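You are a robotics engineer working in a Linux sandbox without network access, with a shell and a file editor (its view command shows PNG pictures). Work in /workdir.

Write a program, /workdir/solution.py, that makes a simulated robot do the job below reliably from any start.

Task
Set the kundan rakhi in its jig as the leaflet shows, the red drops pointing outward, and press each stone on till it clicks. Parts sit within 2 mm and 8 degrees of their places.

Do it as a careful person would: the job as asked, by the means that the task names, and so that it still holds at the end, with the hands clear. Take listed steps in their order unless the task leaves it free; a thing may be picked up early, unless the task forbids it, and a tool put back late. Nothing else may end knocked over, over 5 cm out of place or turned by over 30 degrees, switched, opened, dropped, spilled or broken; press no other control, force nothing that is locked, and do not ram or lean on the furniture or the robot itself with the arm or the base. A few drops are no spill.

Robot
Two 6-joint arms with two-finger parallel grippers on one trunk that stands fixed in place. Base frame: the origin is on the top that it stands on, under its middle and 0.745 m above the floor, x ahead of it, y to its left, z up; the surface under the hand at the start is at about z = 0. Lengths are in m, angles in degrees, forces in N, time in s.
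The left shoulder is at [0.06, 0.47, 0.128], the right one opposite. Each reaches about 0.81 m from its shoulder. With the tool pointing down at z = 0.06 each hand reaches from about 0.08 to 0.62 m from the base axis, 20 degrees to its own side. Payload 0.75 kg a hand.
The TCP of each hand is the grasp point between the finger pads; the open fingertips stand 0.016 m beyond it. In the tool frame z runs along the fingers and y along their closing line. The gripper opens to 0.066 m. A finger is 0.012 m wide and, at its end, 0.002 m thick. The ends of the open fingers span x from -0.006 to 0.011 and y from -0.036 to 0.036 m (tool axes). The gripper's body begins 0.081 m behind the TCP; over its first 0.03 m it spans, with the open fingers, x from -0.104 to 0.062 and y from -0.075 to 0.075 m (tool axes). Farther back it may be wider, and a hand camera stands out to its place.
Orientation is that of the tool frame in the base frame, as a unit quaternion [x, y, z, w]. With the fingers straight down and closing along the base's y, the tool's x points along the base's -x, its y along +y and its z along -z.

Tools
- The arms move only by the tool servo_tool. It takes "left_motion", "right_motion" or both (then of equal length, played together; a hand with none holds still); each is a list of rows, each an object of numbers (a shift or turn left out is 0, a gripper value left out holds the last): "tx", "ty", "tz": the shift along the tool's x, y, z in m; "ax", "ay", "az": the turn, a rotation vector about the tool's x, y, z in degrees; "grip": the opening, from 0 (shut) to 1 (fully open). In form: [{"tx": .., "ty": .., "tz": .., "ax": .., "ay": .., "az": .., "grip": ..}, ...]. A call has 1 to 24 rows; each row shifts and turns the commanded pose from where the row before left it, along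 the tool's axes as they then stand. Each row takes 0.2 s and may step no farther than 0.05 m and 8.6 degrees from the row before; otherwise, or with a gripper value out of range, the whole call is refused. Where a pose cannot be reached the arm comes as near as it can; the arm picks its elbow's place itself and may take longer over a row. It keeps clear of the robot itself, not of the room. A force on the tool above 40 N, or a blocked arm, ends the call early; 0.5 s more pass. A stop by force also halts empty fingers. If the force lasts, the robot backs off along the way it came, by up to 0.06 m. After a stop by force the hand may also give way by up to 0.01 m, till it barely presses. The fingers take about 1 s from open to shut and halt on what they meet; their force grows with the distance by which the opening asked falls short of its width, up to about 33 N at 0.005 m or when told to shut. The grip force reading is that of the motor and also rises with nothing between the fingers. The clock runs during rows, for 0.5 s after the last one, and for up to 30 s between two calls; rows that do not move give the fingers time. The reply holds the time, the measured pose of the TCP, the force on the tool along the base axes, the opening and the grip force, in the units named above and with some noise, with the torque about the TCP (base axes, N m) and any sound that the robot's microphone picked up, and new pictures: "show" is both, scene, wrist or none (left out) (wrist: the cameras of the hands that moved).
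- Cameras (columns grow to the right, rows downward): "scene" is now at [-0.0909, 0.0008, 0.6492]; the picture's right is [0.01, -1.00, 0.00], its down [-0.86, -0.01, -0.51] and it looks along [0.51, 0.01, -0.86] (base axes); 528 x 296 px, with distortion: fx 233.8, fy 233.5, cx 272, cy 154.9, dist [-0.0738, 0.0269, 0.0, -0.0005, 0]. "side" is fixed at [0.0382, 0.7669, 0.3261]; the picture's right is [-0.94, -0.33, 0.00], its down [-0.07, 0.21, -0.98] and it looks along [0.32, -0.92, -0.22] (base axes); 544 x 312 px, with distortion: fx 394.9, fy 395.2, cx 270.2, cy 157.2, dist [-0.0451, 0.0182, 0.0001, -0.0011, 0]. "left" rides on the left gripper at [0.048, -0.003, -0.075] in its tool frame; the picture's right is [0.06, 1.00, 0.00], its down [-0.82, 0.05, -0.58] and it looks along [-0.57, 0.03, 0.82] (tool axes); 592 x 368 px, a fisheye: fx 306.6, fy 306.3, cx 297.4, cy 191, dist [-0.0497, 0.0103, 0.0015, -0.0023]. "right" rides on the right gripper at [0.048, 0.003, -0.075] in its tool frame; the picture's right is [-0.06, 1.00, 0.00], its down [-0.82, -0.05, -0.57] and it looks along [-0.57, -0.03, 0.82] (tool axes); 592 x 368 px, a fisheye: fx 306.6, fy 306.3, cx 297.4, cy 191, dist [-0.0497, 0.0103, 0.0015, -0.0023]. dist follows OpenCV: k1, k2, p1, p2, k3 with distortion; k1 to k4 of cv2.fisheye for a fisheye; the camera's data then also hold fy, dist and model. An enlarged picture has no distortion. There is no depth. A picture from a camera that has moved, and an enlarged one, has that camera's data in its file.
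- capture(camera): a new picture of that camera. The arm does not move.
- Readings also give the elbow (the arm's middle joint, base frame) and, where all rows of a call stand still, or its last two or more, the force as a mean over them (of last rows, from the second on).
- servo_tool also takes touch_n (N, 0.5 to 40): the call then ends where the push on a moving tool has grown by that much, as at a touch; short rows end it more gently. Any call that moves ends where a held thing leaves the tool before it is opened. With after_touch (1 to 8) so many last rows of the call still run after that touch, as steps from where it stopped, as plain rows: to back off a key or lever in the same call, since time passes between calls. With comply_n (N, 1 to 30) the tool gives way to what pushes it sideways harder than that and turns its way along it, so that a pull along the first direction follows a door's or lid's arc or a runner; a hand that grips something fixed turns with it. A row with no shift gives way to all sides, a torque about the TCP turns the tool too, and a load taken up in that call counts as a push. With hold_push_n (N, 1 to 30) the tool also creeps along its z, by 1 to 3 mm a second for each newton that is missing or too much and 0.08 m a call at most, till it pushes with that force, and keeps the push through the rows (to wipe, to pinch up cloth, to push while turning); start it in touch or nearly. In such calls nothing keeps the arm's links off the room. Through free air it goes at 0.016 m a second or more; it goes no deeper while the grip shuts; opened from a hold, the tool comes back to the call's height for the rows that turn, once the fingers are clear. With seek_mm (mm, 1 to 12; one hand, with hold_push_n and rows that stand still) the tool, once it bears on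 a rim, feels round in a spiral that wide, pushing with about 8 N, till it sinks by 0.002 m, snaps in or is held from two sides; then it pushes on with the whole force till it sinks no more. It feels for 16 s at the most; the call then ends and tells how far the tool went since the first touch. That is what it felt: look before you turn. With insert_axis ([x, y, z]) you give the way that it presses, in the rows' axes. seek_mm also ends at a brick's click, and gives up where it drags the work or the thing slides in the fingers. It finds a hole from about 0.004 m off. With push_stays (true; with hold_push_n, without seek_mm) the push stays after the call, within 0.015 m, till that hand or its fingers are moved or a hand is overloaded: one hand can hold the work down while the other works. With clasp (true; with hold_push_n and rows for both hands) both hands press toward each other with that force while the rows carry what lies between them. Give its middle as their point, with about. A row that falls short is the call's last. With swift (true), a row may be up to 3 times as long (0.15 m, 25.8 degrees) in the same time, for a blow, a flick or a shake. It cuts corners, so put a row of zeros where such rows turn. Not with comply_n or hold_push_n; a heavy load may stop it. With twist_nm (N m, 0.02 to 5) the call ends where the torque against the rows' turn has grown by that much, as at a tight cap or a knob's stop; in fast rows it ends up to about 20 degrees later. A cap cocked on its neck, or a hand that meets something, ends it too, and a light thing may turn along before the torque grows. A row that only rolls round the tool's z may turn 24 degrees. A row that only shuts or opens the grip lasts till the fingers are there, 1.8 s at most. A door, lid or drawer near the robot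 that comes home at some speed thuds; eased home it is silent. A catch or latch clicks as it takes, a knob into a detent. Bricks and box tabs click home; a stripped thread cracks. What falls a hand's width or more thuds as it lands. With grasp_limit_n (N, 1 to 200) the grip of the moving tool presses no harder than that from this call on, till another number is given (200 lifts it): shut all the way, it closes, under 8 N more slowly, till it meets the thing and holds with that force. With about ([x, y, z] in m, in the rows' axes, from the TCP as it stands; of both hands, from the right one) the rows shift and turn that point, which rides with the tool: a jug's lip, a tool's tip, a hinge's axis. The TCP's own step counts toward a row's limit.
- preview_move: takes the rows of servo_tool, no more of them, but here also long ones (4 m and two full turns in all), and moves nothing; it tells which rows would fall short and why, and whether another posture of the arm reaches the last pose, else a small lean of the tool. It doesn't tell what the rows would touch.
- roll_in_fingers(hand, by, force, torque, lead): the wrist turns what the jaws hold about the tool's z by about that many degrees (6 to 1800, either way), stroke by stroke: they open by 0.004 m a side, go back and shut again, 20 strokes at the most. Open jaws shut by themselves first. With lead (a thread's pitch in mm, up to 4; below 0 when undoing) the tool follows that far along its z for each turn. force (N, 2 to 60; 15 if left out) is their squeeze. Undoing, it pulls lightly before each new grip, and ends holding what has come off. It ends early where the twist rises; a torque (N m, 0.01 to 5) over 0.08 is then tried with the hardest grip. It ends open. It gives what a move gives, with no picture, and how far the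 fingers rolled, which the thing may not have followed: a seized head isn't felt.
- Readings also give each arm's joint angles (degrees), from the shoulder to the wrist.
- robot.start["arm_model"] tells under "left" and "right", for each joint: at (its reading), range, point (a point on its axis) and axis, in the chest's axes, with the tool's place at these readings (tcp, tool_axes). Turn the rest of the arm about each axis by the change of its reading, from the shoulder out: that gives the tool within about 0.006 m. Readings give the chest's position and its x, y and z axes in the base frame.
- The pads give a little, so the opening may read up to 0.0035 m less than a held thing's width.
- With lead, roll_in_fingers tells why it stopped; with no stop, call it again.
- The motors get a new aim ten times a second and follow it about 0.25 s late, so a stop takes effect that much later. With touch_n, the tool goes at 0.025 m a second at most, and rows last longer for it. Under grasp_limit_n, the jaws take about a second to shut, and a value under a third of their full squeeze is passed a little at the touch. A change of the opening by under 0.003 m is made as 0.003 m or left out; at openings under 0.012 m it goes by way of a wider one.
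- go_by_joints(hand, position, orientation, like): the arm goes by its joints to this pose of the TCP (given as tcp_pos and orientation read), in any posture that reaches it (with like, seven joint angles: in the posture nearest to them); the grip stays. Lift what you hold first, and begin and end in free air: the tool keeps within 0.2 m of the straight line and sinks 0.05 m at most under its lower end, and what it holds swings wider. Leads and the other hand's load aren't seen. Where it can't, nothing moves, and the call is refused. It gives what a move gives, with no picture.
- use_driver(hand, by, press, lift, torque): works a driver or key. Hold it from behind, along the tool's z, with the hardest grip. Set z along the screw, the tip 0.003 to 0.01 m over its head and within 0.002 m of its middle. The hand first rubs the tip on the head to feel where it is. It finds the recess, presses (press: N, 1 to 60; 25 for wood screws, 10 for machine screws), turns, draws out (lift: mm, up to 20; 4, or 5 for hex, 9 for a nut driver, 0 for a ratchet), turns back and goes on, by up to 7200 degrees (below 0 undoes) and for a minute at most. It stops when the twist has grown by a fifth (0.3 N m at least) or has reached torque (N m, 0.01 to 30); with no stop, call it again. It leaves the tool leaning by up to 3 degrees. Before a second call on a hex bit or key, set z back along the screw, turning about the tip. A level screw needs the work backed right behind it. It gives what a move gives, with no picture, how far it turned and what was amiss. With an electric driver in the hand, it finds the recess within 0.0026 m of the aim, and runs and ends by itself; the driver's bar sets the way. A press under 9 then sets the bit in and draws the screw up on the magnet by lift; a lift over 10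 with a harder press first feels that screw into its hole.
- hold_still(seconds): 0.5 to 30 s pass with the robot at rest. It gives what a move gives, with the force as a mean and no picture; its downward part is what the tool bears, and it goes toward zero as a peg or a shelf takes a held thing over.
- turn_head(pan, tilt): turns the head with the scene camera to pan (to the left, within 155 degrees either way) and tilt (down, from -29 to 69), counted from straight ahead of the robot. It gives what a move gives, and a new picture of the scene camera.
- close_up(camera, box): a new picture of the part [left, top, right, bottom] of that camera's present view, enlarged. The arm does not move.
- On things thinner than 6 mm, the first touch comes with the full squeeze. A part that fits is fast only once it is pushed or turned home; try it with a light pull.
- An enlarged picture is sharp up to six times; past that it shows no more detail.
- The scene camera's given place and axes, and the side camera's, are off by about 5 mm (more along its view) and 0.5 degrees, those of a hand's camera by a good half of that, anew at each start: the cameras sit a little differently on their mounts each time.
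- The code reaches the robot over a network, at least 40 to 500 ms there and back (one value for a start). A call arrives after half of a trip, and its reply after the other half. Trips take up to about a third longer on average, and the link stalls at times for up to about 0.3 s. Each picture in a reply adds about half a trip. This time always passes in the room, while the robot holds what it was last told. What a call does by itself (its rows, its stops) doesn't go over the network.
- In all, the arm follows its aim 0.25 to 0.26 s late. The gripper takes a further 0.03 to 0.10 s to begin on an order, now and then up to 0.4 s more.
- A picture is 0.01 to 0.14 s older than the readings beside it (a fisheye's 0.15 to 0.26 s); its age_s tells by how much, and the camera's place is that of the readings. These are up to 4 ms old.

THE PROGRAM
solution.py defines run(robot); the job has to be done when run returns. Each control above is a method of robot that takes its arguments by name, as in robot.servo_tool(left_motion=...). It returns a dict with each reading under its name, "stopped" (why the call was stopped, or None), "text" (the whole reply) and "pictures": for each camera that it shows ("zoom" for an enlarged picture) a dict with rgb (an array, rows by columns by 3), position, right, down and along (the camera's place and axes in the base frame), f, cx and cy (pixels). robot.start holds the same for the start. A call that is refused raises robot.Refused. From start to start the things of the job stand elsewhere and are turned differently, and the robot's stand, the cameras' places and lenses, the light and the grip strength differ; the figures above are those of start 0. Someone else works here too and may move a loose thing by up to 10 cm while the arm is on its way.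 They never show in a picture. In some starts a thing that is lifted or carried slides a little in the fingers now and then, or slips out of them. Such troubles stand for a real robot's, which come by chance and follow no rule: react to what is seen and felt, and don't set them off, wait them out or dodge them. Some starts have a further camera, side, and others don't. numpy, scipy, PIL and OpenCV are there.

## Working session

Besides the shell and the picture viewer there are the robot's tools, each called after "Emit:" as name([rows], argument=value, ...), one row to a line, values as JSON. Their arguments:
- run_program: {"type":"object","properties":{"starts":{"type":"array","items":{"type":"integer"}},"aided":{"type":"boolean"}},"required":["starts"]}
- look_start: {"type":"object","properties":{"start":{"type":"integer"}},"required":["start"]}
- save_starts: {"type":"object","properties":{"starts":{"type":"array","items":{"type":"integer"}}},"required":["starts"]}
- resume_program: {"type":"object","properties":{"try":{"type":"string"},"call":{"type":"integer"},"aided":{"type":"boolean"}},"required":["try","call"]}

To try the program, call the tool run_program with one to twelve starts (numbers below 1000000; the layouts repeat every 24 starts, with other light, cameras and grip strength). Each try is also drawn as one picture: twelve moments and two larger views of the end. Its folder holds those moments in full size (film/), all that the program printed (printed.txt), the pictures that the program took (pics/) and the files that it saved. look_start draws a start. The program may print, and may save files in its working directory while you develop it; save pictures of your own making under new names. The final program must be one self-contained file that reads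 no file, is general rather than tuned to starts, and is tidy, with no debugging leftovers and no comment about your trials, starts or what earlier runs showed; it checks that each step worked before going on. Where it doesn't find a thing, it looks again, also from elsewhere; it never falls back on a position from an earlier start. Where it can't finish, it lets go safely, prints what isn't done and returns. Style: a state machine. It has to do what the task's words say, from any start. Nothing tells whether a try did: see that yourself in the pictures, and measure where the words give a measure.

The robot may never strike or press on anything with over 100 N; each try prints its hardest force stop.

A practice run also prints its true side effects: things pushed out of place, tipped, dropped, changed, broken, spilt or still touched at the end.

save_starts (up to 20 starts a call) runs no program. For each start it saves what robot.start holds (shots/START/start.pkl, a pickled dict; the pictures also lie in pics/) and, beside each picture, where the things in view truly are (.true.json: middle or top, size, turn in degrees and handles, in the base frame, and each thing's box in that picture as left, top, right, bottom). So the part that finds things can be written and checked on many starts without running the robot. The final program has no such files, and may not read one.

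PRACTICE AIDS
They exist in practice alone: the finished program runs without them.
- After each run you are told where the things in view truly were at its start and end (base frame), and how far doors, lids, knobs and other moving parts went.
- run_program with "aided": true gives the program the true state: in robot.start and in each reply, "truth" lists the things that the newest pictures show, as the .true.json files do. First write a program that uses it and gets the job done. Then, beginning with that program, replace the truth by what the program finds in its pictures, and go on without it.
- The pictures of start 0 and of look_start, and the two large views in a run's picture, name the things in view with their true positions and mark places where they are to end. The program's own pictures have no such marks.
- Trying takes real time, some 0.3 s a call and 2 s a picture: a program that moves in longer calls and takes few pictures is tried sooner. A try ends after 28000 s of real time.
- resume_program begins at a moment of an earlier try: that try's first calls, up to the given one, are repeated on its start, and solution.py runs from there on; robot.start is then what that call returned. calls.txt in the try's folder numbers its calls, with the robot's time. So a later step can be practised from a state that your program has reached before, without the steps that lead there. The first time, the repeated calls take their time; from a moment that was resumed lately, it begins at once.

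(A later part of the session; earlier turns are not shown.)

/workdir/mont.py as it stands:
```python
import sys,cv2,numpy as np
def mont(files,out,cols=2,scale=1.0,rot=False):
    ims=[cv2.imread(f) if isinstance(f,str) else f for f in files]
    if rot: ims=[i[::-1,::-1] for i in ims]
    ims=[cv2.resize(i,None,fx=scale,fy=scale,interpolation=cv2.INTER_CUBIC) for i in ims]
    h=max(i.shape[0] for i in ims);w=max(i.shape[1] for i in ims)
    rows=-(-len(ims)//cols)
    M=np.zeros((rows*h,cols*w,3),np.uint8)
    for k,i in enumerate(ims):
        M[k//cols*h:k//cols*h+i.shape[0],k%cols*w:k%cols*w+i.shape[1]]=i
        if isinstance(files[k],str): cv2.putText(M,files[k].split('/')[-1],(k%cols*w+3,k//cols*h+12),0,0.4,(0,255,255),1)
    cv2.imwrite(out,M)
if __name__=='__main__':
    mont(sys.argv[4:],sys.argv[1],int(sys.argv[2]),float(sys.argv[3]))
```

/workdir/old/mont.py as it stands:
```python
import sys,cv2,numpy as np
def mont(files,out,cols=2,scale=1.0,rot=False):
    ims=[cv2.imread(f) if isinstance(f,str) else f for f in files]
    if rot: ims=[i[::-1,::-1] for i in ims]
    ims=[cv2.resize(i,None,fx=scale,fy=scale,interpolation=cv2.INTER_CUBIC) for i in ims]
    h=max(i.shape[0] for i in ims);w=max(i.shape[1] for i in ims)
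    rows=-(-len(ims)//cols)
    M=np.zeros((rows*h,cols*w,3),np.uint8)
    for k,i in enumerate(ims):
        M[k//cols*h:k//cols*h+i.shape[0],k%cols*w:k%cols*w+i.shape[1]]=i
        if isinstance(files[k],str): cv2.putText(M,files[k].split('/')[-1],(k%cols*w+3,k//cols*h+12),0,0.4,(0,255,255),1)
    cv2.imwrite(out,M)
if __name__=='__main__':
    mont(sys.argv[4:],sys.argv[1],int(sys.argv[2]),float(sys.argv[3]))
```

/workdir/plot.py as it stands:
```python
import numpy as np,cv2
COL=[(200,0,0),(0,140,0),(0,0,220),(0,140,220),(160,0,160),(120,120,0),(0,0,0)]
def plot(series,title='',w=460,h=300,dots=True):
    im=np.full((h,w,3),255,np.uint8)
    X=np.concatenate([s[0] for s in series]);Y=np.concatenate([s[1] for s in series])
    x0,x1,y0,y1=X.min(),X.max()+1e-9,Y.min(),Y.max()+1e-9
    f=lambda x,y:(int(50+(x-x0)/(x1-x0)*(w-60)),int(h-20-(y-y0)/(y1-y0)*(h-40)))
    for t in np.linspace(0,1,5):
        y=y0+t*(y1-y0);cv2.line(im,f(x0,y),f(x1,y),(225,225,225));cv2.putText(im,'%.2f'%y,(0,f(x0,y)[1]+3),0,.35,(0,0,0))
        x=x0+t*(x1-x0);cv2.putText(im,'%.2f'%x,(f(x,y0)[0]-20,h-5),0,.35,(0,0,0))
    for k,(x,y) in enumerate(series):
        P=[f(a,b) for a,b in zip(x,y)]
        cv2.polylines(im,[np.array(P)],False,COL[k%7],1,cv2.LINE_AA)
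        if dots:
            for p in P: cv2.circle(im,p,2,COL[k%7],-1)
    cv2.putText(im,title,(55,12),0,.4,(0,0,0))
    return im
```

```bash
cd /workdir && cat x1.py rec.py dev.py
```

```text
def run(robot):
    robot=Rec(robot)
    try: Exp(robot).main()
    finally: robot.save()
class Base:
    def __init__(s,robot):
        s.robot=robot;s.say=robot.say
        s.arms=[Arm(robot,'left'),Arm(robot,'right')]
        s.truth=robot.start['truth']
        B=np.array([t['centre'] for t in s.truth if t['name']=='rakhi backing'][0])*1e3;B[2]=27
        s.cal=Calibration(s.arms,shift(*B));s.seated=[]
    def keep(s,tag,arm,view,**kw):
        s.robot.keep.append(dict(tag=tag,call=len(s.robot.log)-1,side=arm.side,joints=arm.joints,width=arm.width,camera=view.camera,tool=arm.tool,backing=s.cal.backing,**kw))
    def park(s,a):
        t=a.tool
        if t[2,3]<150:
            up=shift(0,0,150-t[2,3])@t
            if a.joints_for(up) is not None: a.go(up)
        a.go(shift(330,a.chain.shoulder[1]*.9,230)@DOWN)
    def scene(s): return moved(BACKING+s.seated,s.cal.backing)
    def calibrate(s,a):
        B=s.cal.backing[:3,3];sg=1 if a.side=='left' else -1
        cands=[]
        for yaw,(tx,ty),d in product(range(-180,180,30),[(0,0),(20,0),(-20,0),(0,20),(0,-25),(15,-20),(-15,-20)],(150,)):
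            R=turn(z=yaw)@DOWN@turn(tx,ty)
            aim=a.given_mount[:3,3]+a.given_mount[:3,:3]@np.array([0,-.18,1])*d
            T=shift(*B)@R@shift(*-aim);q=a.joints_for(T,575,10)
            if q is not None and carry(T,FINGERTIP)[2]>B[2]+40: cands.append((q,T))
        s.say(len(cands),'candidates')
        chosen=[min(cands,key=lambda c:abs(c[0][5]-a.joints[5])+abs(c[0][3]))]
        while len(chosen)<7: chosen.append(max(cands,key=lambda c:min(np.linalg.norm((c[0]-o[0])*[1,1,1,1,1,.3]) for o in chosen)))
        chosen=chosen[:1]+sorted(chosen[1:],key=lambda c:c[0][5])
        for k,(q,T) in enumerate(chosen):
            if k==0:
                up=shift(0,0,60)@T
                if a.joints_for(up) is not None: a.go(up,66)
            a.go(T);v=a.look(s.cal.backing[:3,3],62)
            if k==0: f=find_shape(v,BACKING,s.cal.backing,spread(15,6),25,(-8,-4,0,4,8),(-15,-10,-5,0,5,10,15),a.fingers());f=fit_shape(v,BACKING,f.pose,spread(15,6),a.fingers(),reaches=(14,8,5,3,3))
            else: f=find_shape(v,BACKING,s.cal.backing,spread(5,3),10,(-2,0,2),(-4,0,4),a.fingers())
            s.say('view',k,deg(vector_of(inverse(s.cal.backing)@f.pose)),round(f.support,2),f.edges);s.keep('backing',a,v,pose=f.pose)
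            if f.support>.5: s.cal.add(a,v,f)
            if k==0:
                for w in(45,20):
                    aim=a.mount[:3,3]+(FINGERTIP-a.mount[:3,3])*1.55
                    T2=shift(*s.cal.backing[:3,3])@pose(T[:3,:3])@shift(*-aim)
                    a.go(T2);a.grip(w);v=a.look(carry(a.tool,FINGERTIP),32)
                    f=find_shape(v,finger_shape(a.width),a.tool,spread(4,.4),10,around=s.scene())
                    s.say('fingers',deg(vector_of(inverse(a.tool)@f.pose)),round(f.support,2),f.edges);s.keep('fingers',a,v,pose=f.pose)
                    if f.support>.5: s.cal.add(a,v,f,True)
                a.grip(66)
        s.say(a.side,'offsets',np.degrees(a.offsets),'mount',deg(vector_of(inverse(a.given_mount)@a.mount)),'B',deg(vector_of(s.cal.backing)))
    def travel(s,a,T,opening=None,z=90):
        t=a.tool
        if t[2,3]<z: a.go(shift(0,0,z-t[2,3])@t)
        a.go(shift(0,0,max(0,z-T[2,3]))@T,opening);a.go(T)
    def state(s,a): return dict(F=a.reply[a.side+'_wrist_force'],w=round(a.width,1),g=a.reply[a.side+'_gripper_force'],stop=a.reply['stopped'],extra=[l for l in a.reply['text'].split('\n') if not l.startswith(('left','right','t:','chest','head'))])
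    def settle(s,a,T,point=FINGERTIP,**kw):
        n=len(s.robot.log);ok=a.settle(T,point,**kw);g,t=a.miss(T,point);s.say('  settle',ok,len(s.robot.log)-n,g,t)
    def pick(s,a,kind,P,grasp):
        s.travel(a,shift(0,0,30)@P@grasp,2*kind.half+12)
        for h,reach in((10,10),(0,3)):
            v=a.look(P[:3,3],kind.half*1.5+reach)
            f=find_shape(v,kind.shape,P,spread(4,(.4,.4,5)),reach,around=a.fingers())
            s.say('part',kind.name,deg(vector_of(inverse(P)@f.pose)),f.pose[:3,3],round(f.support,2),f.edges);s.keep('part',a,v,pose=f.pose,kind=kind.name)
            P=levelled(f.pose)
            if kind.period==45: P=shift(*P[:3,3])
            T=shift(0,0,h)@P@grasp
            if h: a.go(T);s.settle(a,T,aside=.8,height=1)
            else: s.settle(a,T,aside=.7,height=.35)
        a.grip(0);s.say('closed',s.state(a))
        held=inverse(a.tool)@P
        v=a.look(P[:3,3],kind.half*1.5+3);f=find_shape(v,kind.shape,P,spread(1,2),3,around=a.fingers())
        s.say('gripped',deg(vector_of(grasp@inverse(a.tool)@f.pose)),round(f.support,2));s.keep('gripped',a,v,pose=f.pose,kind=kind.name)
        a.go(shift(0,0,30)@a.tool);s.say('lifted',s.state(a))
        return s.inhand(a,kind,inverse(grasp),grasp)
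    def inhand(s,a,kind,held,grasp,around=[]):
        P=a.tool@held
        v=a.look(P[:3,3],kind.half*1.5+3);f=find_shape(v,kind.shape,P,spread(1,2),3,around=a.fingers()+around)
        s.say('in hand',deg(vector_of(grasp@inverse(a.tool)@f.pose)),round(f.support,2));s.keep('held',a,v,pose=f.pose,kind=kind.name)
        return inverse(a.tool)@f.pose
    def aim(s,a,kind,held,seat,h):
        B=s.cal.backing;T=shift(0,0,h+10)@B@seat@inverse(held);s.travel(a,T)
        for hh in (h+3,h):
            v=a.look(B[:3,3],58)
            f=find_shape(v,BACKING+s.seated,s.cal.backing,spread(1,.4),3,around=a.fingers()+moved(kind.shape,a.tool@held))
            s.say('backing',deg(vector_of(inverse(s.cal.backing)@f.pose)),round(f.support,2),f.edges);s.keep('aim',a,v,pose=f.pose,kind=kind.name,held=held)
            B=levelled(f.pose);T=shift(0,0,hh)@B@seat@inverse(held)
            s.settle(a,T,held[:3,3],aside=.35 if hh==h else .8,height=.7)
        return B@seat
    def push(s,a,force,point,**kw):
        tool,Jm=a.chain.forward(a.joints+a.offsets);p=carry(tool,point);F=np.array([0,0,-force])
        a.run([a.joints+a.lead+COMPLIANCE*(Jm.T@np.r_[F,np.cross(p,F)])],**kw)
    def where(s,a,held,S): return deg(vector_of(inverse(S)@a.tool@held))
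class Exp(Base):
    def main(s):
        L,R=s.arms
        for a in s.arms: s.park(a)
        for a in s.arms: s.calibrate(a);s.park(a)
        def at(name,k=0):
            c=np.array([t['centre'] for t in s.truth if t['name']==name][k])*1e3;c[2]=20;return shift(*c)
        for name,tn,z in(('crystal','crystal border',0),('chain','ball chain border',3.2),('ruby','ruby border',6.4),('tile','centre tile',9.6)):
            kind=KINDS[name];grasp=shift(0,0,.7)@DOWN@shift(*-FINGERTIP);a=L
            held=s.pick(a,kind,at(tn),grasp)
            seat=shift(0,0,z)@turn(z=-45);S=s.aim(a,kind,held,seat,5.5 if name!='tile' else 8.5)
            for k in range(7):
                s.push(a,1.5,held[:3,3]);s.say('  push',k,s.where(a,held,S),s.state(a))
            s.inhand(a,kind,held,grasp,s.scene())
            a.grip(2*kind.half+4);s.say('opened',s.state(a))
            a.lead=np.clip(a.lead,-3*FRICTION_BAND,3*FRICTION_BAND) if False else a.lead
            T=shift(0,0,30)@a.tool;q=a.joints_for(T);a.run([q-FRICTION_BAND*[0,1,0,0,0,0]]);a.lead=-FRICTION_BAND*[0,1,0,0,0,0];a.grip(66)
            v=a.look(S[:3,3],40);f=find_shape(v,kind.shape,S,spread(2,5),4,around=a.fingers()+s.scene())
            s.say('seated',deg(vector_of(inverse(S)@f.pose)),round(f.support,2));s.keep('seated',a,v,pose=f.pose,kind=name)
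            s.seated+=moved(kind.shape,seat)
        s.park(L)
        for name,P,seat in(('white',at('round stone',4),shift(0,0,POST_TOP)),('drop',at('drop stone',0),turn(z=-45)@shift(28.5)),('green',at('round stone',2),turn(z=-90)@shift(37.55))):
            kind=KINDS[name];grasp=shift(0,0,1.2)@DOWN@shift(*-FINGERTIP);a=R
            held=s.pick(a,kind,P,grasp);S=s.aim(a,kind,held,seat,5.5)
            for k in range(16):
                s.push(a,1.5 if k<6 else 3,held[:3,3]);s.say('  push',k,s.where(a,held,S),s.state(a))
            s.inhand(a,kind,held,grasp,s.scene())
            a.run([a.joints]);s.say('  relaxed',s.where(a,held,S),s.state(a))
            a.grip(15);s.say('opened',s.state(a))
            T=shift(0,0,30)@a.tool;q=a.joints_for(T);a.run([q-FRICTION_BAND*[0,1,0,0,0,0]]);a.lead=-FRICTION_BAND*[0,1,0,0,0,0];a.grip(40)
            v=a.look(S[:3,3],15);f=find_shape(v,kind.shape,S,spread(2,5),4,around=a.fingers()+s.scene())
            s.say('seated',deg(vector_of(inverse(S)@f.pose)),round(f.support,2));s.keep('seated',a,v,pose=f.pose,kind=name)
            s.seated+=moved(kind.shape,seat)
        s.park(R)


import pickle, os
np.set_printoptions(precision=2, suppress=True, linewidth=200)
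class Rec:
    def __init__(s, robot):
        s._r = robot; s.start = robot.start; s.Refused = robot.Refused; s.note = None
        s.log = [('start', {}, robot.start, None)]; s.out = open('notes.txt', 'w'); s.now = robot.start.get('t', 0); s.keep = []
    def __getattr__(s, n):
        f = getattr(s._r, n)
        def g(**kw):
            r = f(**kw); d = dict(r)
            d['pictures'] = {c: {k: v for k, v in p.items() if k != 'rgb'} for c, p in r.get('pictures', {}).items()}
            s.log.append((n, kw, d, s.note)); s.now = r.get('t', s.now); return r
        return g
    def say(s, *a):
        print('[%d %.0fs]' % (len(s.log) - 1, s.now), *a, file=s.out, flush=True)
    def save(s): pickle.dump(s.log, open('log.pkl', 'wb')); pickle.dump(s.keep, open('keep.pkl', 'wb'))
def deg(v): return np.r_[v[:3], np.degrees(v[3:])]
import sys,glob,json,pickle,time,os
import numpy as np,cv2
from mont import mont
from plot import plot
np.set_printoptions(precision=2,suppress=True,linewidth=200)
for _f in sorted(glob.glob('/workdir/src/[a-z]_*.py')): exec(compile(open(_f).read(),_f,'exec'))
def draw(view,solids,ground='mat',z=1.0,reach=3):
    o=outline_of(view,solids,ground)
    im=cv2.resize(np.clip(255*(view.colour/255)**.75,0,255).astype(np.uint8)[...,::-1],None,fx=z,fy=z,interpolation=cv2.INTER_CUBIC)
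    if len(o.pixels)==0: return im
    d,w=edges_near(view,o,reach)
    for k,u in enumerate(o.pixels):
        col=(0,255,0) if (w[k]>0 and abs(d[k])<1.5) else (255,80,0)
        cv2.circle(im,tuple(np.round(((u+.5)*z-.5)*4).astype(int)),4,col,-1,cv2.LINE_AA,2)
    return im
def deg(v): return np.r_[v[:3],np.degrees(v[3:])]
```

```bash
cd /workdir && cat mont.py && ls start0/pics runs runs/010_start9 | head -50 && cat runs/010_start9/notes.txt | cut -c1-220 | head -150
```

```text
import sys,cv2,numpy as np
def mont(files,out,cols=2,scale=1.0,rot=False):
    ims=[cv2.imread(f) if isinstance(f,str) else f for f in files]
    if rot: ims=[i[::-1,::-1] for i in ims]
    ims=[cv2.resize(i,None,fx=scale,fy=scale,interpolation=cv2.INTER_CUBIC) for i in ims]
    h=max(i.shape[0] for i in ims);w=max(i.shape[1] for i in ims)
    rows=-(-len(ims)//cols)
    M=np.zeros((rows*h,cols*w,3),np.uint8)
    for k,i in enumerate(ims):
        M[k//cols*h:k//cols*h+i.shape[0],k%cols*w:k%cols*w+i.shape[1]]=i
        if isinstance(files[k],str): cv2.putText(M,files[k].split('/')[-1],(k%cols*w+3,k//cols*h+12),0,0.4,(0,255,255),1)
    cv2.imwrite(out,M)
if __name__=='__main__':
    mont(sys.argv[4:],sys.argv[1],int(sys.argv[2]),float(sys.argv[3]))
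runs:
002_start1
004_start0
005_start0
006_start0
007_start0
008_start15
008_start5
008_start6
009_start15
009_start5
009_start9
010_start9

runs/010_start9:
calls.txt
film
film.png
keep.pkl
log.pkl
notes.txt
pics
printed.txt
solution.py

start0/pics:
000_left.json
000_left.png
000_right.json
000_right.png
000_scene.json
000_scene.png
000_side.json
000_side.png
[2 5s] 31 candidates
[5 9s] view 0 [ 1.13  8.18 -0.94  1.62  1.43  1.12] 0.84 257
[8 13s] fingers [ 0.69 -0.47 -0.43 -0.18  0.03  0.08] 0.76 104
[11 16s] fingers [-0.02  0.   -0.86 -0.12 -0.01  0.84] 0.72 198
[15 26s] view 1 [-0.25 -0.6  -0.12  0.29 -0.46 -0.13] 0.87 257
[17 29s] view 2 [ 0.74  0.29  0.36  0.02 -0.22 -0.02] 0.94 276
[19 32s] view 3 [ 0.05 -0.7   0.68 -0.07  0.47 -0.01] 0.83 242
[21 36s] view 4 [ 0.29 -0.35 -0.75 -0.28  0.24 -0.23] 0.86 251
[24 44s] view 5 [ 0.28  0.04  0.52 -0.11  0.2   0.12] 0.99 291
[26 46s] view 6 [ 0.06  0.04 -0.05 -0.33  0.25 -0.18] 0.69 207
[26 46s] left offsets [ 0.76  0.21 -0.16 -0.57 -1.89 -0.84] mount [-0.07 -0.87  0.73 -0.37  0.27 -0.19] B [300.46  12.37  25.17  -0.     0.    -0.36]
[28 52s] 26 candidates
[31 57s] view 0 [-4.15  6.68 10.41  1.83  2.46 -2.99] 0.8 223
[34 60s] fingers [-2.44 -1.89 -2.38 -0.06  0.05  0.17] 0.6 68
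[37 64s] fingers [ 2.48 -0.58 -5.86  0.03 -0.07 -0.27] 0.78 222
[41 72s] view 1 [-1.09 -0.47 -1.59  0.09 -1.39 -0.13] 0.89 264
[43 75s] view 2 [ 0.38 -0.3  -0.4  -0.06 -0.   -0.01] 0.89 262
[45 78s] view 3 [ 0.5   1.74  1.44 -0.26 -0.06  0.12] 0.71 203
[47 83s] view 4 [ 0.28  0.27  0.15  0.23  0.11 -0.4 ] 0.77 220
[49 87s] view 5 [ 0.38 -0.35 -0.53  0.68 -0.2   0.14] 0.85 252
[51 90s] view 6 [-0.11 -0.3   0.55  0.66 -0.48 -0.  ] 0.94 278
[51 90s] right offsets [ 0.4   0.12  0.4  -2.73  0.65 -2.05] mount [ 2.41 -5.84  4.46 -0.23 -0.08  0.2 ] B [297.63  10.79  24.9    0.     0.    -0.49]
[56 100s] part crystal [ 1.11 -5.65 -0.   -0.04 -0.03 -0.53] [386.11 139.35  20.  ] 0.56 556
[58 102s]   settle True 1 [-0.47 -0.05 -0.78] [ 0.23 -0.08  0.06]
[59 102s] part crystal [-0.34 -0.21 -0.14 -0.22 -0.57  0.06] [385.77 139.14  19.86] 0.63 780
[63 106s]   settle True 4 [-0.16 -0.36  0.16] [ 0.11 -0.08 -0.36]
[64 108s] closed {'F': [9.0, -8.9, -0.3], 'w': 42.9, 'g': 32.2, 'stop': None, 'extra': []}
[65 108s] gripped [ 0.69 -0.12  1.11 -0.01 -0.52  0.38] 0.61
[66 109s] lifted {'F': [1.0, -0.6, -5.1], 'w': 42.9, 'g': 33.0, 'stop': None, 'extra': []}
[67 109s] in hand [ 0.71 -0.06  1.18  0.68 -0.1   0.46] 0.7
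[71 114s] backing [-0.43  0.17 -0.   -0.11 -0.12  0.16] 0.84 183
[75 118s]   settle True 4 [-0.27 -0.05  0.5 ] [ 0.13  0.36 -0.02]
[76 118s] backing [-0.04  0.32  0.02 -0.13 -0.17  0.18] 0.87 195
[90 131s]   settle False 14 [ 2.87 -3.79  3.75] [-0.69 -0.41 -0.04]
[91 132s]   push 0 [ 5.11 -0.71  9.36 -0.26 -0.93 -0.04] {'F': [3.0, -5.3, -4.0], 'w': 42.9, 'g': 32.5, 'stop': None, 'extra': []}
[92 133s]   push 1 [ 5.06 -0.47  9.26 -0.11 -0.99 -0.15] {'F': [2.5, -5.5, -2.2], 'w': 42.9, 'g': 32.7, 'stop': None, 'extra': []}
[93 134s]   push 2 [ 4.94  0.28  9.27  0.04 -1.06 -0.15] {'F': [1.0, -1.0, -2.0], 'w': 42.9, 'g': 33.0, 'stop': None, 'extra': []}
[94 135s]   push 3 [ 5.69 -0.04  9.38 -0.03 -1.21 -0.04] {'F': [4.3, -8.7, -0.6], 'w': 42.9, 'g': 32.7, 'stop': None, 'extra': []}
[95 136s]   push 4 [ 5.61 -0.25  9.38 -0.03 -1.21 -0.04] {'F': [3.7, -4.8, 0.7], 'w': 42.9, 'g': 33.0, 'stop': None, 'extra': []}
[96 137s]   push 5 [ 4.71  1.13  9.26  0.35 -0.93 -0.05] {'F': [-2.5, 3.8, -0.7], 'w': 42.9, 'g': 33.3, 'stop': None, 'extra': []}
[97 138s]   push 6 [ 4.49  1.06  9.36  0.35 -0.93 -0.05] {'F': [-0.4, 0.7, 0.6], 'w': 42.9, 'g': 32.6, 'stop': None, 'extra': []}
[98 138s] in hand [ 0.44 -0.1   1.58  0.43 -0.75  0.48] 0.58
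[99 140s] opened {'F': [-5.0, 10.7, -1.5], 'w': 47.9, 'g': 0.0, 'stop': None, 'extra': []}
[102 143s] seated [ 3.21  0.26  3.04  0.13  3.39 -1.5 ] 0.58
[106 148s] part chain [ 3.34 -4.33 -1.95 -0.04 -0.22 -0.46] [306.34 215.67  18.05] 0.57 237
[113 155s]   settle True 6 [-0.56  0.06 -0.66] [ 0.08  0.29 -0.44]
[114 155s] part chain [ 0.36  0.24 -0.66  0.32  1.13  0.28] [306.7  215.92  17.39] 0.59 313
[116 157s]   settle True 2 [ 0.36  0.39 -0.32] [ 0.19  0.3  -0.17]
[117 159s] closed {'F': [-3.9, 2.5, 0.5], 'w': 33.3, 'g': 32.7, 'stop': None, 'extra': []}
[118 159s] gripped [-0.84  0.04  0.8   0.57  1.42  0.54] 0.63
[119 160s] lifted {'F': [-1.1, 0.0, -4.8], 'w': 33.3, 'g': 33.2, 'stop': None, 'extra': []}
[120 160s] in hand [-0.75 -0.15  0.78 -0.44  0.62  0.05] 0.54
[124 165s] backing [-0.59  0.98 -0.88 -0.09 -0.14  0.2 ] 0.41 239
[138 178s]   settle False 14 [1.05 0.89 0.53] [ 0.32 -0.38  0.01]
[139 178s] backing [-0.72  0.8   0.23 -0.18 -0.18  0.14] 0.45 232
[146 184s]   settle True 7 [ 0.12  0.15 -0.69] [0.08 0.21 0.07]
[147 185s]   push 0 [-0.18  0.28  4.61 -0.25  0.27  0.33] {'F': [3.6, -7.3, -1.2], 'w': 33.3, 'g': 32.8, 'stop': None, 'extra': []}
[148 186s]   push 1 [-0.32  0.29  4.61 -0.25  0.27  0.33] {'F': [6.2, -11.4, 1.4], 'w': 33.3, 'g': 33.1, 'stop': None, 'extra': []}
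[149 187s]   push 2 [-1.28  0.36  4.11 -0.19  0.42  0.58] {'F': [1.9, -4.1, -0.8], 'w': 33.3, 'g': 32.7, 'stop': None, 'extra': []}
[150 188s]   push 3 [-1.35  0.43  3.71 -0.19  0.42  0.58] {'F': [6.1, -10.8, 2.7], 'w': 33.3, 'g': 32.9, 'stop': None, 'extra': []}
[151 189s]   push 4 [-2.42  0.75  3.79 -0.07  0.72  0.69] {'F': [-1.7, 3.1, 1.8], 'w': 33.3, 'g': 33.7, 'stop': None, 'extra': []}
[152 190s]   push 5 [-2.42  0.76  3.79 -0.07  0.72  0.59] {'F': [2.7, -7.3, 4.9], 'w': 33.3, 'g': 33.5, 'stop': None, 'extra': []}
[153 191s]   push 6 [-2.47  0.81  3.6  -0.17  0.67  0.59] {'F': [3.4, -6.7, 5.3], 'w': 33.3, 'g': 33.3, 'stop': None, 'extra': []}
[154 191s] in hand [-0.58 -0.88  0.77 -0.28  0.75  0.11] 0.47
[155 194s] opened {'F': [2.6, -5.3, 2.8], 'w': 39.3, 'g': 0.6, 'stop': None, 'extra': []}
[158 198s] seated [-1.34 -0.19 -0.44 -2.   -2.41  0.03] 0.62
[162 202s] part ruby [ 3.05 -5.48 -0.77  0.06 -0.33 -0.44] [388.05 214.52  19.23] 0.59 503
[165 206s]   settle True 2 [ 0.09 -0.76 -0.74] [ 0.32 -0.17 -0.43]
[166 206s] part ruby [-0.5   0.16 -0.5   0.19 -0.39  0.06] [387.55 214.68  18.73] 0.46 566
[178 216s]   settle True 12 [-0.56  0.12  0.16] [-0.02  0.06 -0.15]
[179 218s] closed {'F': [9.0, -6.2, 0.0], 'w': 24.8, 'g': 33.0, 'stop': None, 'extra': []}
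[180 218s] gripped [ 0.84 -0.06 -0.26  0.4  -0.61  0.27] 0.46
[181 219s] lifted {'F': [-0.1, -0.2, -6.0], 'w': 24.8, 'g': 33.2, 'stop': None, 'extra': []}
[182 219s] in hand [ 0.93 -0.1  -0.29 -0.01 -1.66  0.13] 0.48
[186 224s] backing [-1.38  0.25  0.11 -0.03 -0.18  0.47] 0.39 238
[191 229s]   settle True 5 [-0.12  0.56 -0.28] [ 0.26  0.02 -0.17]
[192 229s] backing [-1.16  0.34  0.31  0.11  0.01  0.6 ] 0.45 251
[200 236s]   settle True 8 [-0.    0.35 -0.15] [-0.09 -0.21 -0.05]
[201 237s]   push 0 [-0.11 -0.03  5.45  0.08 -0.21 -0.31] {'F': [-5.1, 10.4, 4.5], 'w': 24.8, 'g': 32.9, 'stop': None, 'extra': []}
[202 238s]   push 1 [-0.05 -0.02  4.53  0.11  0.05 -0.26] {'F': [-5.2, 10.5, 3.9], 'w': 24.8, 'g': 32.7, 'stop': None, 'extra': []}
[203 239s]   push 2 [ 0.69 -0.02  4.03  0.15 -0.06 -0.31] {'F': [0.1, -1.6, 6.8], 'w': 24.8, 'g': 33.0, 'stop': None, 'extra': []}
[204 240s]   push 3 [ 0.47 -0.09  3.73  0.15 -0.06 -0.31] {'F': [-2.6, 1.1, 8.8], 'w': 24.8, 'g': 33.3, 'stop': None, 'extra': []}
[205 241s]   push 4 [ 0.61 -0.09  3.03  0.15 -0.06 -0.31] {'F': [-4.0, 6.0, 9.7], 'w': 24.8, 'g': 33.0, 'stop': None, 'extra': []}
[206 243s]   push 5 [ 0.68 -0.17  3.03  0.15 -0.06 -0.31] {'F': [1.4, -2.7, 12.1], 'w': 24.8, 'g': 32.9, 'stop': None, 'extra': []}
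[207 244s]   push 6 [ 0.82 -0.17  2.73  0.15 -0.06 -0.27] {'F': [-3.8, 6.0, 11.5], 'w': 24.8, 'g': 32.7, 'stop': None, 'extra': []}
[208 244s] in hand [ 0.9  -0.08  0.17 -0.79  1.12  0.18] 0.33
[209 246s] opened {'F': [-1.5, 0.4, 8.9], 'w': 30.0, 'g': 1.3, 'stop': None, 'extra': []}
[212 250s] seated [ 1.18  1.14  0.32 -4.15 -0.23 -0.69] 0.19
[216 254s] part tile [ 0.65 -4.43  1.59  0.08  0.   -0.43] [315.65 142.57  21.59] 0.73 408
[218 256s]   settle True 1 [ 0.18 -0.05 -0.59] [ 0.03 -0.07 -0.31]
[219 256s] part tile [-0.01 -0.09 -0.69  0.   -0.7   0.02] [315.63 142.47  20.91] 0.55 460
[226 263s]   settle True 7 [-0.03  0.43  0.09] [-0.08 -0.06 -0.46]
[227 264s] closed {'F': [7.3, -8.5, 0.4], 'w': 15.8, 'g': 32.8, 'stop': None, 'extra': []}
[228 264s] gripped [-1.05 -0.27  0.23 -0.01  0.83  0.07] 0.48
[229 266s] lifted {'F': [1.1, 0.2, -5.6], 'w': 15.8, 'g': 33.6, 'stop': None, 'extra': []}
[230 266s] in hand [-1.1  -0.29  0.4  -0.33  0.83 -0.06] 0.49
[234 271s] backing [-0.42  0.71 -0.08  0.07  0.02  0.4 ] 0.56 417
[235 272s]   settle True 1 [ 0.14  0.67 -0.65] [0.03 0.52 0.19]
[236 272s] backing [-0.5   1.06 -0.05  0.18 -0.04  0.34] 0.54 366
[240 276s]   settle True 4 [-0.08  0.29 -0.28] [0.32 0.03 0.03]
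[241 277s]   push 0 [-0.49 -0.62  7.61 -0.13  0.48 -0.12] {'F': [-6.4, 9.7, 0.2], 'w': 15.8, 'g': 33.4, 'stop': None, 'extra': []}
[242 278s]   push 1 [-0.15 -0.65  7.52 -0.3   0.29 -0.23] {'F': [-1.3, 1.8, 2.4], 'w': 15.8, 'g': 32.4, 'stop': None, 'extra': []}
[243 279s]   push 2 [-0.11 -0.9   7.22 -0.35  0.39  0.03] {'F': [-2.7, 5.8, 3.5], 'w': 15.8, 'g': 33.0, 'stop': None, 'extra': []}
[244 280s]   push 3 [-0.04 -0.68  6.42 -0.34  0.39  0.03] {'F': [-2.0, 2.6, 5.2], 'w': 15.8, 'g': 33.4, 'stop': None, 'extra': []}
[245 281s]   push 4 [-0.59 -0.28  5.31 -0.18  0.58  0.03] {'F': [-2.2, 3.8, 6.3], 'w': 15.8, 'g': 32.9, 'stop': None, 'extra': []}
[246 282s]   push 5 [-0.38 -0.64  4.61 -0.18  0.58  0.03] {'F': [-4.5, 5.9, 8.5], 'w': 15.8, 'g': 32.9, 'stop': None, 'extra': []}
[247 284s]   push 6 [-0.36 -0.55  4.2  -0.12  0.73  0.03] {'F': [-4.7, 8.6, 7.8], 'w': 15.8, 'g': 32.4, 'stop': None, 'extra': []}
[248 284s] in hand [-1.26  0.01  0.91  0.54  1.25  0.68] 0.49
[249 286s] opened {'F': [-4.3, 5.4, -1.3], 'w': 21.1, 'g': 0.0, 'stop': None, 'extra': []}
[252 290s] seated [ 2.34  0.83 -1.41 -3.54 -2.45  1.4 ] 0.45
[257 299s] part white [-2.81 -5.27 -1.85  0.2  -0.22 -0.5 ] [ 358.19 -180.27   18.15] 0.85 213
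[262 304s]   settle True 4 [0.4  0.08 0.72] [ 0.12 -0.16 -0.12]
[263 304s] part white [ 0.31  0.4  -0.22  0.36 -0.01 -0.31] [ 358.51 -179.87   17.93] 0.77 251
[268 308s]   settle True 5 [ 0.19 -0.4   0.14] [ 0.38  0.11 -0.39]
[269 310s] closed {'F': [-4.7, -4.2, 1.4], 'w': 9.2, 'g': 33.1, 'stop': None, 'extra': []}
[270 310s] gripped [-1.47  0.03 -0.49 -0.7  -0.08  0.23] 0.78
[271 311s] lifted {'F': [0.4, 0.5, -5.9], 'w': 9.2, 'g': 32.8, 'stop': None, 'extra': []}
[272 311s] in hand [-1.44  0.02 -0.59 -0.64 -0.07  0.38] 0.8
[276 316s] backing [-0.1   0.16 -0.61 -0.35 -0.09  0.3 ] 0.48 457
[280 319s]   settle True 4 [-0.32 -0.39 -0.4 ] [-0.   -0.03  0.19]
[281 319s] backing [ 0.55 -0.07 -0.12 -0.15  0.06  0.24] 0.55 468
[291 329s]   settle True 10 [ 0.08  0.04 -0.68] [-0.11  0.09 -0.2 ]
[292 330s]   push 0 [ 0.93  0.85  4.6   0.12 -0.15 -0.42] {'F': [-2.2, -6.6, -0.3], 'w': 9.2, 'g': 32.6, 'stop': None, 'extra': []}
[293 331s]   push 1 [ 0.2   0.49  3.61  0.01 -0.03 -0.3 ] {'F': [1.0, 2.3, 3.7], 'w': 9.2, 'g': 33.2, 'stop': None, 'extra': []}
[294 332s]   push 2 [-0.07  0.17  1.85 -0.33  0.2  -0.31] {'F': [0.6, 0.2, 6.0], 'w': 9.2, 'g': 32.7, 'stop': None, 'extra': []}
[295 333s]   push 3 [-0.37  0.26  0.45 -0.33  0.2  -0.29] {'F': [4.0, 8.5, 10.0], 'w': 9.2, 'g': 32.8, 'stop': None, 'extra': ['heard: snap']}
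[296 334s]   push 4 [-0.38  0.26  0.35 -0.33  0.2  -0.29] {'F': [-2.2, -2.6, 9.3], 'w': 9.2, 'g': 33.2, 'stop': None, 'extra': []}
[297 335s]   push 5 [-0.38  0.25  0.35 -0.33  0.2  -0.18] {'F': [3.1, 7.8, 13.6], 'w': 9.2, 'g': 33.5, 'stop': None, 'extra': []}
[298 336s]   push 6 [-0.33  0.28  0.25 -0.33  0.09 -0.41] {'F': [-0.2, 1.1, 13.5], 'w': 9.2, 'g': 33.1, 'stop': None, 'extra': []}
[299 337s]   push 7 [-0.45  0.28  0.14 -0.22  0.09 -0.17] {'F': [-1.4, -1.6, 14.8], 'w': 9.2, 'g': 33.4, 'stop': None, 'extra': []}
[300 338s]   push 8 [-0.5   0.16  0.06 -0.33 -0.03 -0.17] {'F': [-1.4, -0.5, 18.3], 'w': 9.2, 'g': 32.8, 'stop': None, 'extra': []}
[301 339s]   push 9 [-0.42 -0.03 -0.03 -0.33 -0.26 -0.17] {'F': [-2.3, -3.4, 18.2], 'w': 9.2, 'g': 33.2, 'stop': None, 'extra': []}
[302 341s]   push 10 [-0.68 -0.72 -0.11 -0.56 -0.02 -0.17] {'F': [-0.8, 0.0, 24.0], 'w': 9.2, 'g': 32.3, 'stop': None, 'extra': []}
[303 342s]   push 11 [-0.64 -0.62 -0.41 -0.56 -0.14 -0.06] {'F': [-3.2, -4.6, 25.0], 'w': 9.2, 'g': 33.3, 'stop': None, 'extra': []}
[304 343s]   push 12 [-0.68 -0.72 -0.51 -0.56 -0.02 -0.17] {'F': [-3.0, -4.0, 26.1], 'w': 9.2, 'g': 33.3, 'stop': None, 'extra': []}
[305 344s]   push 13 [-0.79 -0.65 -0.89 -0.68 -0.26 -0.06] {'F': [-4.1, -5.5, 28.8], 'w': 9.2, 'g': 33.4, 'stop': None, 'extra': []}
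[306 345s]   push 14 [-0.8  -0.54 -1.39 -0.68 -0.26 -0.17] {'F': [1.4, 4.2, 32.6], 'w': 9.2, 'g': 33.4, 'stop': None, 'extra': []}
[307 346s]   push 15 [-0.91 -0.85 -2.39 -0.67 -0.25 -0.16] {'F': [1.5, 4.0, 33.3], 'w': 9.2, 'g': 32.9, 'stop': None, 'extra': []}
[308 346s] in hand [-1.68 -0.07  1.32 -1.13  1.5   0.29] 0.54
[309 348s]   relaxed [-0.77 -1.11 -1.9  -0.56 -0.37 -0.15] {'F': [-1.8, -5.2, 2.1], 'w': 9.2, 'g': 33.1, 'stop': None, 'extra': []}
[310 349s] opened {'F': [-0.3, -0.8, 2.4], 'w': 15.5, 'g': 0.3, 'stop': None, 'extra': []}
[313 352s] seated [-1.73 -1.04  3.17  0.02 -1.02 -0.66] 0.68
[317 357s] part drop [-4.79 -5.25 -2.81  0.26 -0.56 -0.97] [ 403.21 -100.25   17.19] 0.69 209
[322 362s]   settle True 4 [-0.43  0.24 -0.67] [ 0.04 -0.02 -0.64]
[323 362s] part drop [ 0.04 -0.27  1.17  0.29 -0.6   0.15] [ 403.25 -100.52   18.35] 0.75 287
[337 374s]   settle False 14 [1.87 0.61 2.55] [ 0.16 -0.11 -0.3 ]
[338 376s] closed {'F': [-0.1, -0.5, 0.3], 'w': 8.9, 'g': 33.3, 'stop': None, 'extra': []}
[339 376s] gripped [-3.37 -0.01 -3.52 -0.57  0.29  2.04] 0.69
[340 377s] lifted {'F': [0.3, 1.2, -5.6], 'w': 8.9, 'g': 33.0, 'stop': None, 'extra': []}
[341 377s] in hand [-1.45 -1.48 -1.57 -1.1   0.33  0.64] 0.16
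```

View /workdir/start0/pics/000_scene.png

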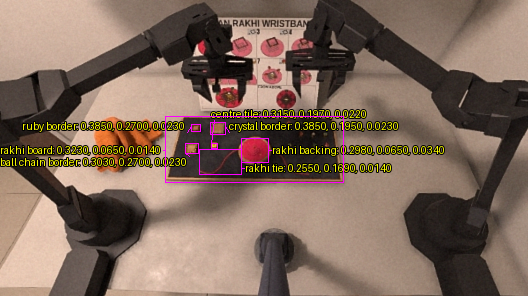

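```bash
cd /workdir && sed -n 150,260p runs/010_start9/notes.txt | cut -c1-200; ls runs/010_start9/pics | head -8; ls runs/010_start9/film; cat runs/010_start9/pics/*005_zoom.json; python3 -c "
import cv2;print(cv2.imread('runs/010_start9/film.png').shape)"
```

```text
[341 377s] in hand [-1.45 -1.48 -1.57 -1.1   0.33  0.64] 0.16
[345 382s] backing [-0.35 -0.57  0.51  0.8  -0.35  0.51] 0.6 773
[359 395s]   settle False 14 [1.48 2.28 3.07] [ 0.5  -0.17  0.09]
[360 395s] backing [-0.5   1.15  0.84  0.59  0.3   0.57] 0.57 712
[374 408s]   settle False 14 [-0.06  0.11  0.38] [ 0.19 -0.04  0.06]
[375 409s]   push 0 [-0.17  0.79  5.87  0.37  0.19  0.17] {'F': [-2.3, -3.9, 7.2], 'w': 8.9, 'g': 32.5, 'stop': None, 'extra': []}
[376 410s]   push 1 [-0.03  1.42  5.66  0.21  0.26  0.41] {'F': [-7.2, -11.2, 8.1], 'w': 8.9, 'g': 33.5, 'stop': None, 'extra': []}
[377 411s]   push 2 [-0.03  1.7   5.66  0.21  0.26  0.41] {'F': [-2.6, -4.2, 10.7], 'w': 8.9, 'g': 32.7, 'stop': None, 'extra': []}
[378 412s]   push 3 [0.09 1.78 5.48 0.15 0.11 0.3 ] {'F': [-5.8, -9.4, 10.6], 'w': 8.9, 'g': 32.8, 'stop': None, 'extra': []}
[379 413s]   push 4 [0.3  1.43 4.88 0.15 0.11 0.16] {'F': [-2.9, -3.9, 12.2], 'w': 8.9, 'g': 33.4, 'stop': None, 'extra': []}
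[380 414s]   push 5 [0.74 1.55 4.69 0.05 0.07 0.05] {'F': [-3.3, -4.9, 14.3], 'w': 8.9, 'g': 32.6, 'stop': None, 'extra': []}
[381 415s]   push 6 [1.51 1.88 3.89 0.04 0.07 0.05] {'F': [-3.8, -7.8, 16.6], 'w': 8.9, 'g': 32.6, 'stop': None, 'extra': []}
[382 416s]   push 7 [ 2.19  1.54  1.51 -0.28 -0.06  0.16] {'F': [0.6, -0.1, 17.4], 'w': 9.2, 'g': 32.6, 'stop': None, 'extra': ['heard: snap']}
[383 418s]   push 8 [ 2.17  1.71  1.3  -0.17 -0.01  0.06] {'F': [3.7, 5.4, 23.8], 'w': 8.9, 'g': 33.0, 'stop': None, 'extra': []}
[384 419s]   push 9 [ 2.14  1.67  1.31 -0.13 -0.12  0.06] {'F': [1.3, 2.3, 24.2], 'w': 8.9, 'g': 33.1, 'stop': None, 'extra': []}
[385 420s]   push 10 [ 2.17  1.7   1.22 -0.08 -0.23  0.06] {'F': [-0.9, -2.6, 27.2], 'w': 8.9, 'g': 33.5, 'stop': None, 'extra': []}
[386 421s]   push 11 [ 2.1   1.77  1.22 -0.08 -0.23  0.06] {'F': [2.4, 3.7, 29.1], 'w': 8.9, 'g': 32.6, 'stop': None, 'extra': []}
[387 422s]   push 12 [ 2.1   1.77  1.12 -0.08 -0.23  0.06] {'F': [1.1, 2.1, 32.8], 'w': 8.9, 'g': 32.8, 'stop': None, 'extra': []}
[388 423s]   push 13 [ 2.1   1.78  1.12 -0.08 -0.22 -0.09] {'F': [3.8, 5.5, 36.1], 'w': 8.9, 'g': 32.5, 'stop': None, 'extra': []}
[389 424s]   push 14 [ 2.03  1.7   1.02 -0.08 -0.23  0.06] {'F': [-1.8, -2.7, 36.5], 'w': 8.9, 'g': 32.7, 'stop': None, 'extra': []}
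[390 425s]   push 15 [ 2.35  1.59  1.51 -0.13 -0.12  0.16] {'F': [0.9, 0.9, 4.2], 'w': 8.9, 'g': 32.8, 'stop': 'stopped in row 2 (right hand): the force on the tool passed its limit at 45 N (the readi
[391 425s] in hand [-3.51  0.07 -2.7  -0.95 -1.09  3.51] 0.44
[392 427s]   relaxed [-2.09 15.56 43.09  5.28  1.47  0.25] {'F': [3.3, 3.0, -5.0], 'w': 8.9, 'g': 33.0, 'stop': None, 'extra': ['stops so far: 1, the hardest at 45 N']}
[393 428s] opened {'F': [2.4, 4.7, -3.6], 'w': 14.9, 'g': 0.1, 'stop': None, 'extra': ['stops so far: 1, the hardest at 45 N']}
[396 431s] seated [-2.31  1.14 -0.33  0.7  -0.62  0.53] 0.06
[399 435s] part green [-2.08 -4.76 -1.49  0.27  0.17 -0.25] [314.92 -99.76  18.51] 0.86 215
[407 443s]   settle True 7 [ 0.33 -0.3   0.57] [-0.17 -0.12  0.07]
[408 443s] part green [-0.15 -0.12  0.08  0.33  0.18 -0.29] [314.77 -99.88  18.59] 0.82 267
[413 447s]   settle True 5 [-0.03 -0.28 -0.2 ] [-0.04  0.03  0.37]
[414 449s] closed {'F': [-0.3, -0.6, 0.2], 'w': 9.2, 'g': 33.0, 'stop': None, 'extra': ['stops so far: 1, the hardest at 45 N']}
[415 449s] gripped [-0.25  0.13 -0.07  0.37  0.43 -0.87] 0.75
[416 450s] lifted {'F': [1.4, 2.0, -5.1], 'w': 9.2, 'g': 32.8, 'stop': None, 'extra': ['stops so far: 1, the hardest at 45 N']}
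[417 450s] in hand [-0.29  0.15  0.03  0.33  0.41 -0.9 ] 0.78
[421 456s] backing [3.01 1.11 0.58 0.03 0.05 0.28] 0.1 119
[422 458s]   settle True 1 [-0.21 -0.27 -0.4 ] [-0.31 -0.21  0.07]
[423 458s] backing [ 0.53 -2.45 -0.43  0.03 -0.01  0.26] 0.1 120
[437 470s]   settle False 14 [-4.31 -5.59 -6.45] [-1.18  0.39  0.11]
[438 471s]   push 0 [ 6.05 -4.36 -1.67 -0.47 -0.94  0.12] {'F': [6.4, 11.8, 0.6], 'w': 9.2, 'g': 32.6, 'stop': None, 'extra': ['stops so far: 1, the hardest at 45 N']}
[439 472s]   push 1 [ 7.17 -4.81 -1.66 -0.64 -1.27  0.52] {'F': [-0.5, -0.4, -2.2], 'w': 9.2, 'g': 32.7, 'stop': None, 'extra': ['stops so far: 1, the hardest at 45 N']}
[440 473s]   push 2 [ 7.17 -4.81 -1.66 -0.64 -1.27  0.52] {'F': [0.2, 3.0, -1.1], 'w': 9.2, 'g': 33.2, 'stop': None, 'extra': ['stops so far: 1, the hardest at 45 N']}
[441 474s]   push 3 [ 7.17 -4.81 -1.66 -0.64 -1.27  0.52] {'F': [2.8, 3.9, 0.0], 'w': 9.2, 'g': 33.5, 'stop': None, 'extra': ['stops so far: 1, the hardest at 45 N']}
[442 476s]   push 4 [ 8.02 -5.69 -1.65 -0.64 -1.43  0.52] {'F': [-2.5, -4.5, 0.1], 'w': 9.2, 'g': 33.0, 'stop': None, 'extra': ['stops so far: 1, the hardest at 45 N']}
[443 477s]   push 5 [ 8.02 -5.69 -1.65 -0.64 -1.43  0.52] {'F': [0.8, 0.7, 1.9], 'w': 9.2, 'g': 32.9, 'stop': None, 'extra': ['stops so far: 1, the hardest at 45 N']}
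[444 478s]   push 6 [ 7.99 -5.67 -1.75 -0.56 -1.34  0.52] {'F': [3.7, 6.0, 10.4], 'w': 9.2, 'g': 33.1, 'stop': None, 'extra': ['stops so far: 1, the hardest at 45 N']}
[445 479s]   push 7 [ 7.89 -5.67 -1.75 -0.56 -1.34  0.52] {'F': [1.7, 2.9, 11.7], 'w': 9.2, 'g': 32.5, 'stop': None, 'extra': ['stops so far: 1, the hardest at 45 N']}
[446 480s]   push 8 [ 7.79 -5.67 -1.85 -0.56 -1.34  0.52] {'F': [1.1, 1.6, 11.2], 'w': 9.2, 'g': 32.8, 'stop': None, 'extra': ['stops so far: 1, the hardest at 45 N']}
[447 481s]   push 9 [ 7.79 -5.67 -1.85 -0.56 -1.34  0.52] {'F': [1.0, 0.4, 13.4], 'w': 9.2, 'g': 33.2, 'stop': None, 'extra': ['stops so far: 1, the hardest at 45 N']}
[448 482s]   push 10 [ 7.79 -5.67 -1.95 -0.56 -1.34  0.52] {'F': [1.4, 1.5, 17.8], 'w': 9.2, 'g': 32.4, 'stop': None, 'extra': ['stops so far: 1, the hardest at 45 N']}
[449 483s]   push 11 [ 7.79 -5.67 -2.05 -0.56 -1.34  0.52] {'F': [0.1, 0.7, 19.5], 'w': 9.2, 'g': 32.7, 'stop': None, 'extra': ['stops so far: 1, the hardest at 45 N']}
[450 484s]   push 12 [ 7.8  -5.73 -2.03 -0.48 -1.42  0.52] {'F': [-1.0, -1.8, 22.4], 'w': 9.2, 'g': 32.9, 'stop': None, 'extra': ['stops so far: 1, the hardest at 45 N']}
[451 485s]   push 13 [ 7.8  -5.73 -2.13 -0.48 -1.42  0.52] {'F': [2.7, 3.7, 24.1], 'w': 9.2, 'g': 33.0, 'stop': None, 'extra': ['stops so far: 1, the hardest at 45 N']}
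[452 486s]   push 14 [ 7.8  -5.73 -2.13 -0.48 -1.42  0.52] {'F': [0.2, 1.3, 27.3], 'w': 9.2, 'g': 33.1, 'stop': None, 'extra': ['stops so far: 1, the hardest at 45 N']}
[453 487s]   push 15 [ 7.8  -5.64 -2.23 -0.48 -1.42  0.52] {'F': [0.3, 0.0, 30.4], 'w': 9.2, 'g': 32.8, 'stop': None, 'extra': ['stops so far: 1, the hardest at 45 N']}
[454 487s] in hand [-0.25  0.13 -0.15  0.86  2.18 -1.01] 0.77
[455 489s]   relaxed [ 7.97 -5.51 -1.76 -0.65 -1.26  0.52] {'F': [1.3, 0.9, 1.3], 'w': 9.2, 'g': 32.8, 'stop': None, 'extra': ['stops so far: 1, the hardest at 45 N']}
[456 490s] opened {'F': [2.3, 4.8, -1.8], 'w': 15.2, 'g': 0.0, 'stop': None, 'extra': ['stops so far: 1, the hardest at 45 N']}
[459 493s] seated [ 1.61  3.33  1.04 -1.19  0.71  0.09] 0.05
000_left.json
000_left.png
000_right.json
000_right.png
000_scene.json
000_scene.png
000_side.json
000_side.png
00_0s.png
01_25s.png
02_52s.png
03_78s.png
04_108s.png
05_135s.png
06_178s.png
07_219s.png
08_271s.png
09_335s.png
10_414s.png
11_500s.png
(1000, 1280, 3)cat: 'runs/010_start9/pics/*005_zoom.json': No such file or directory
```

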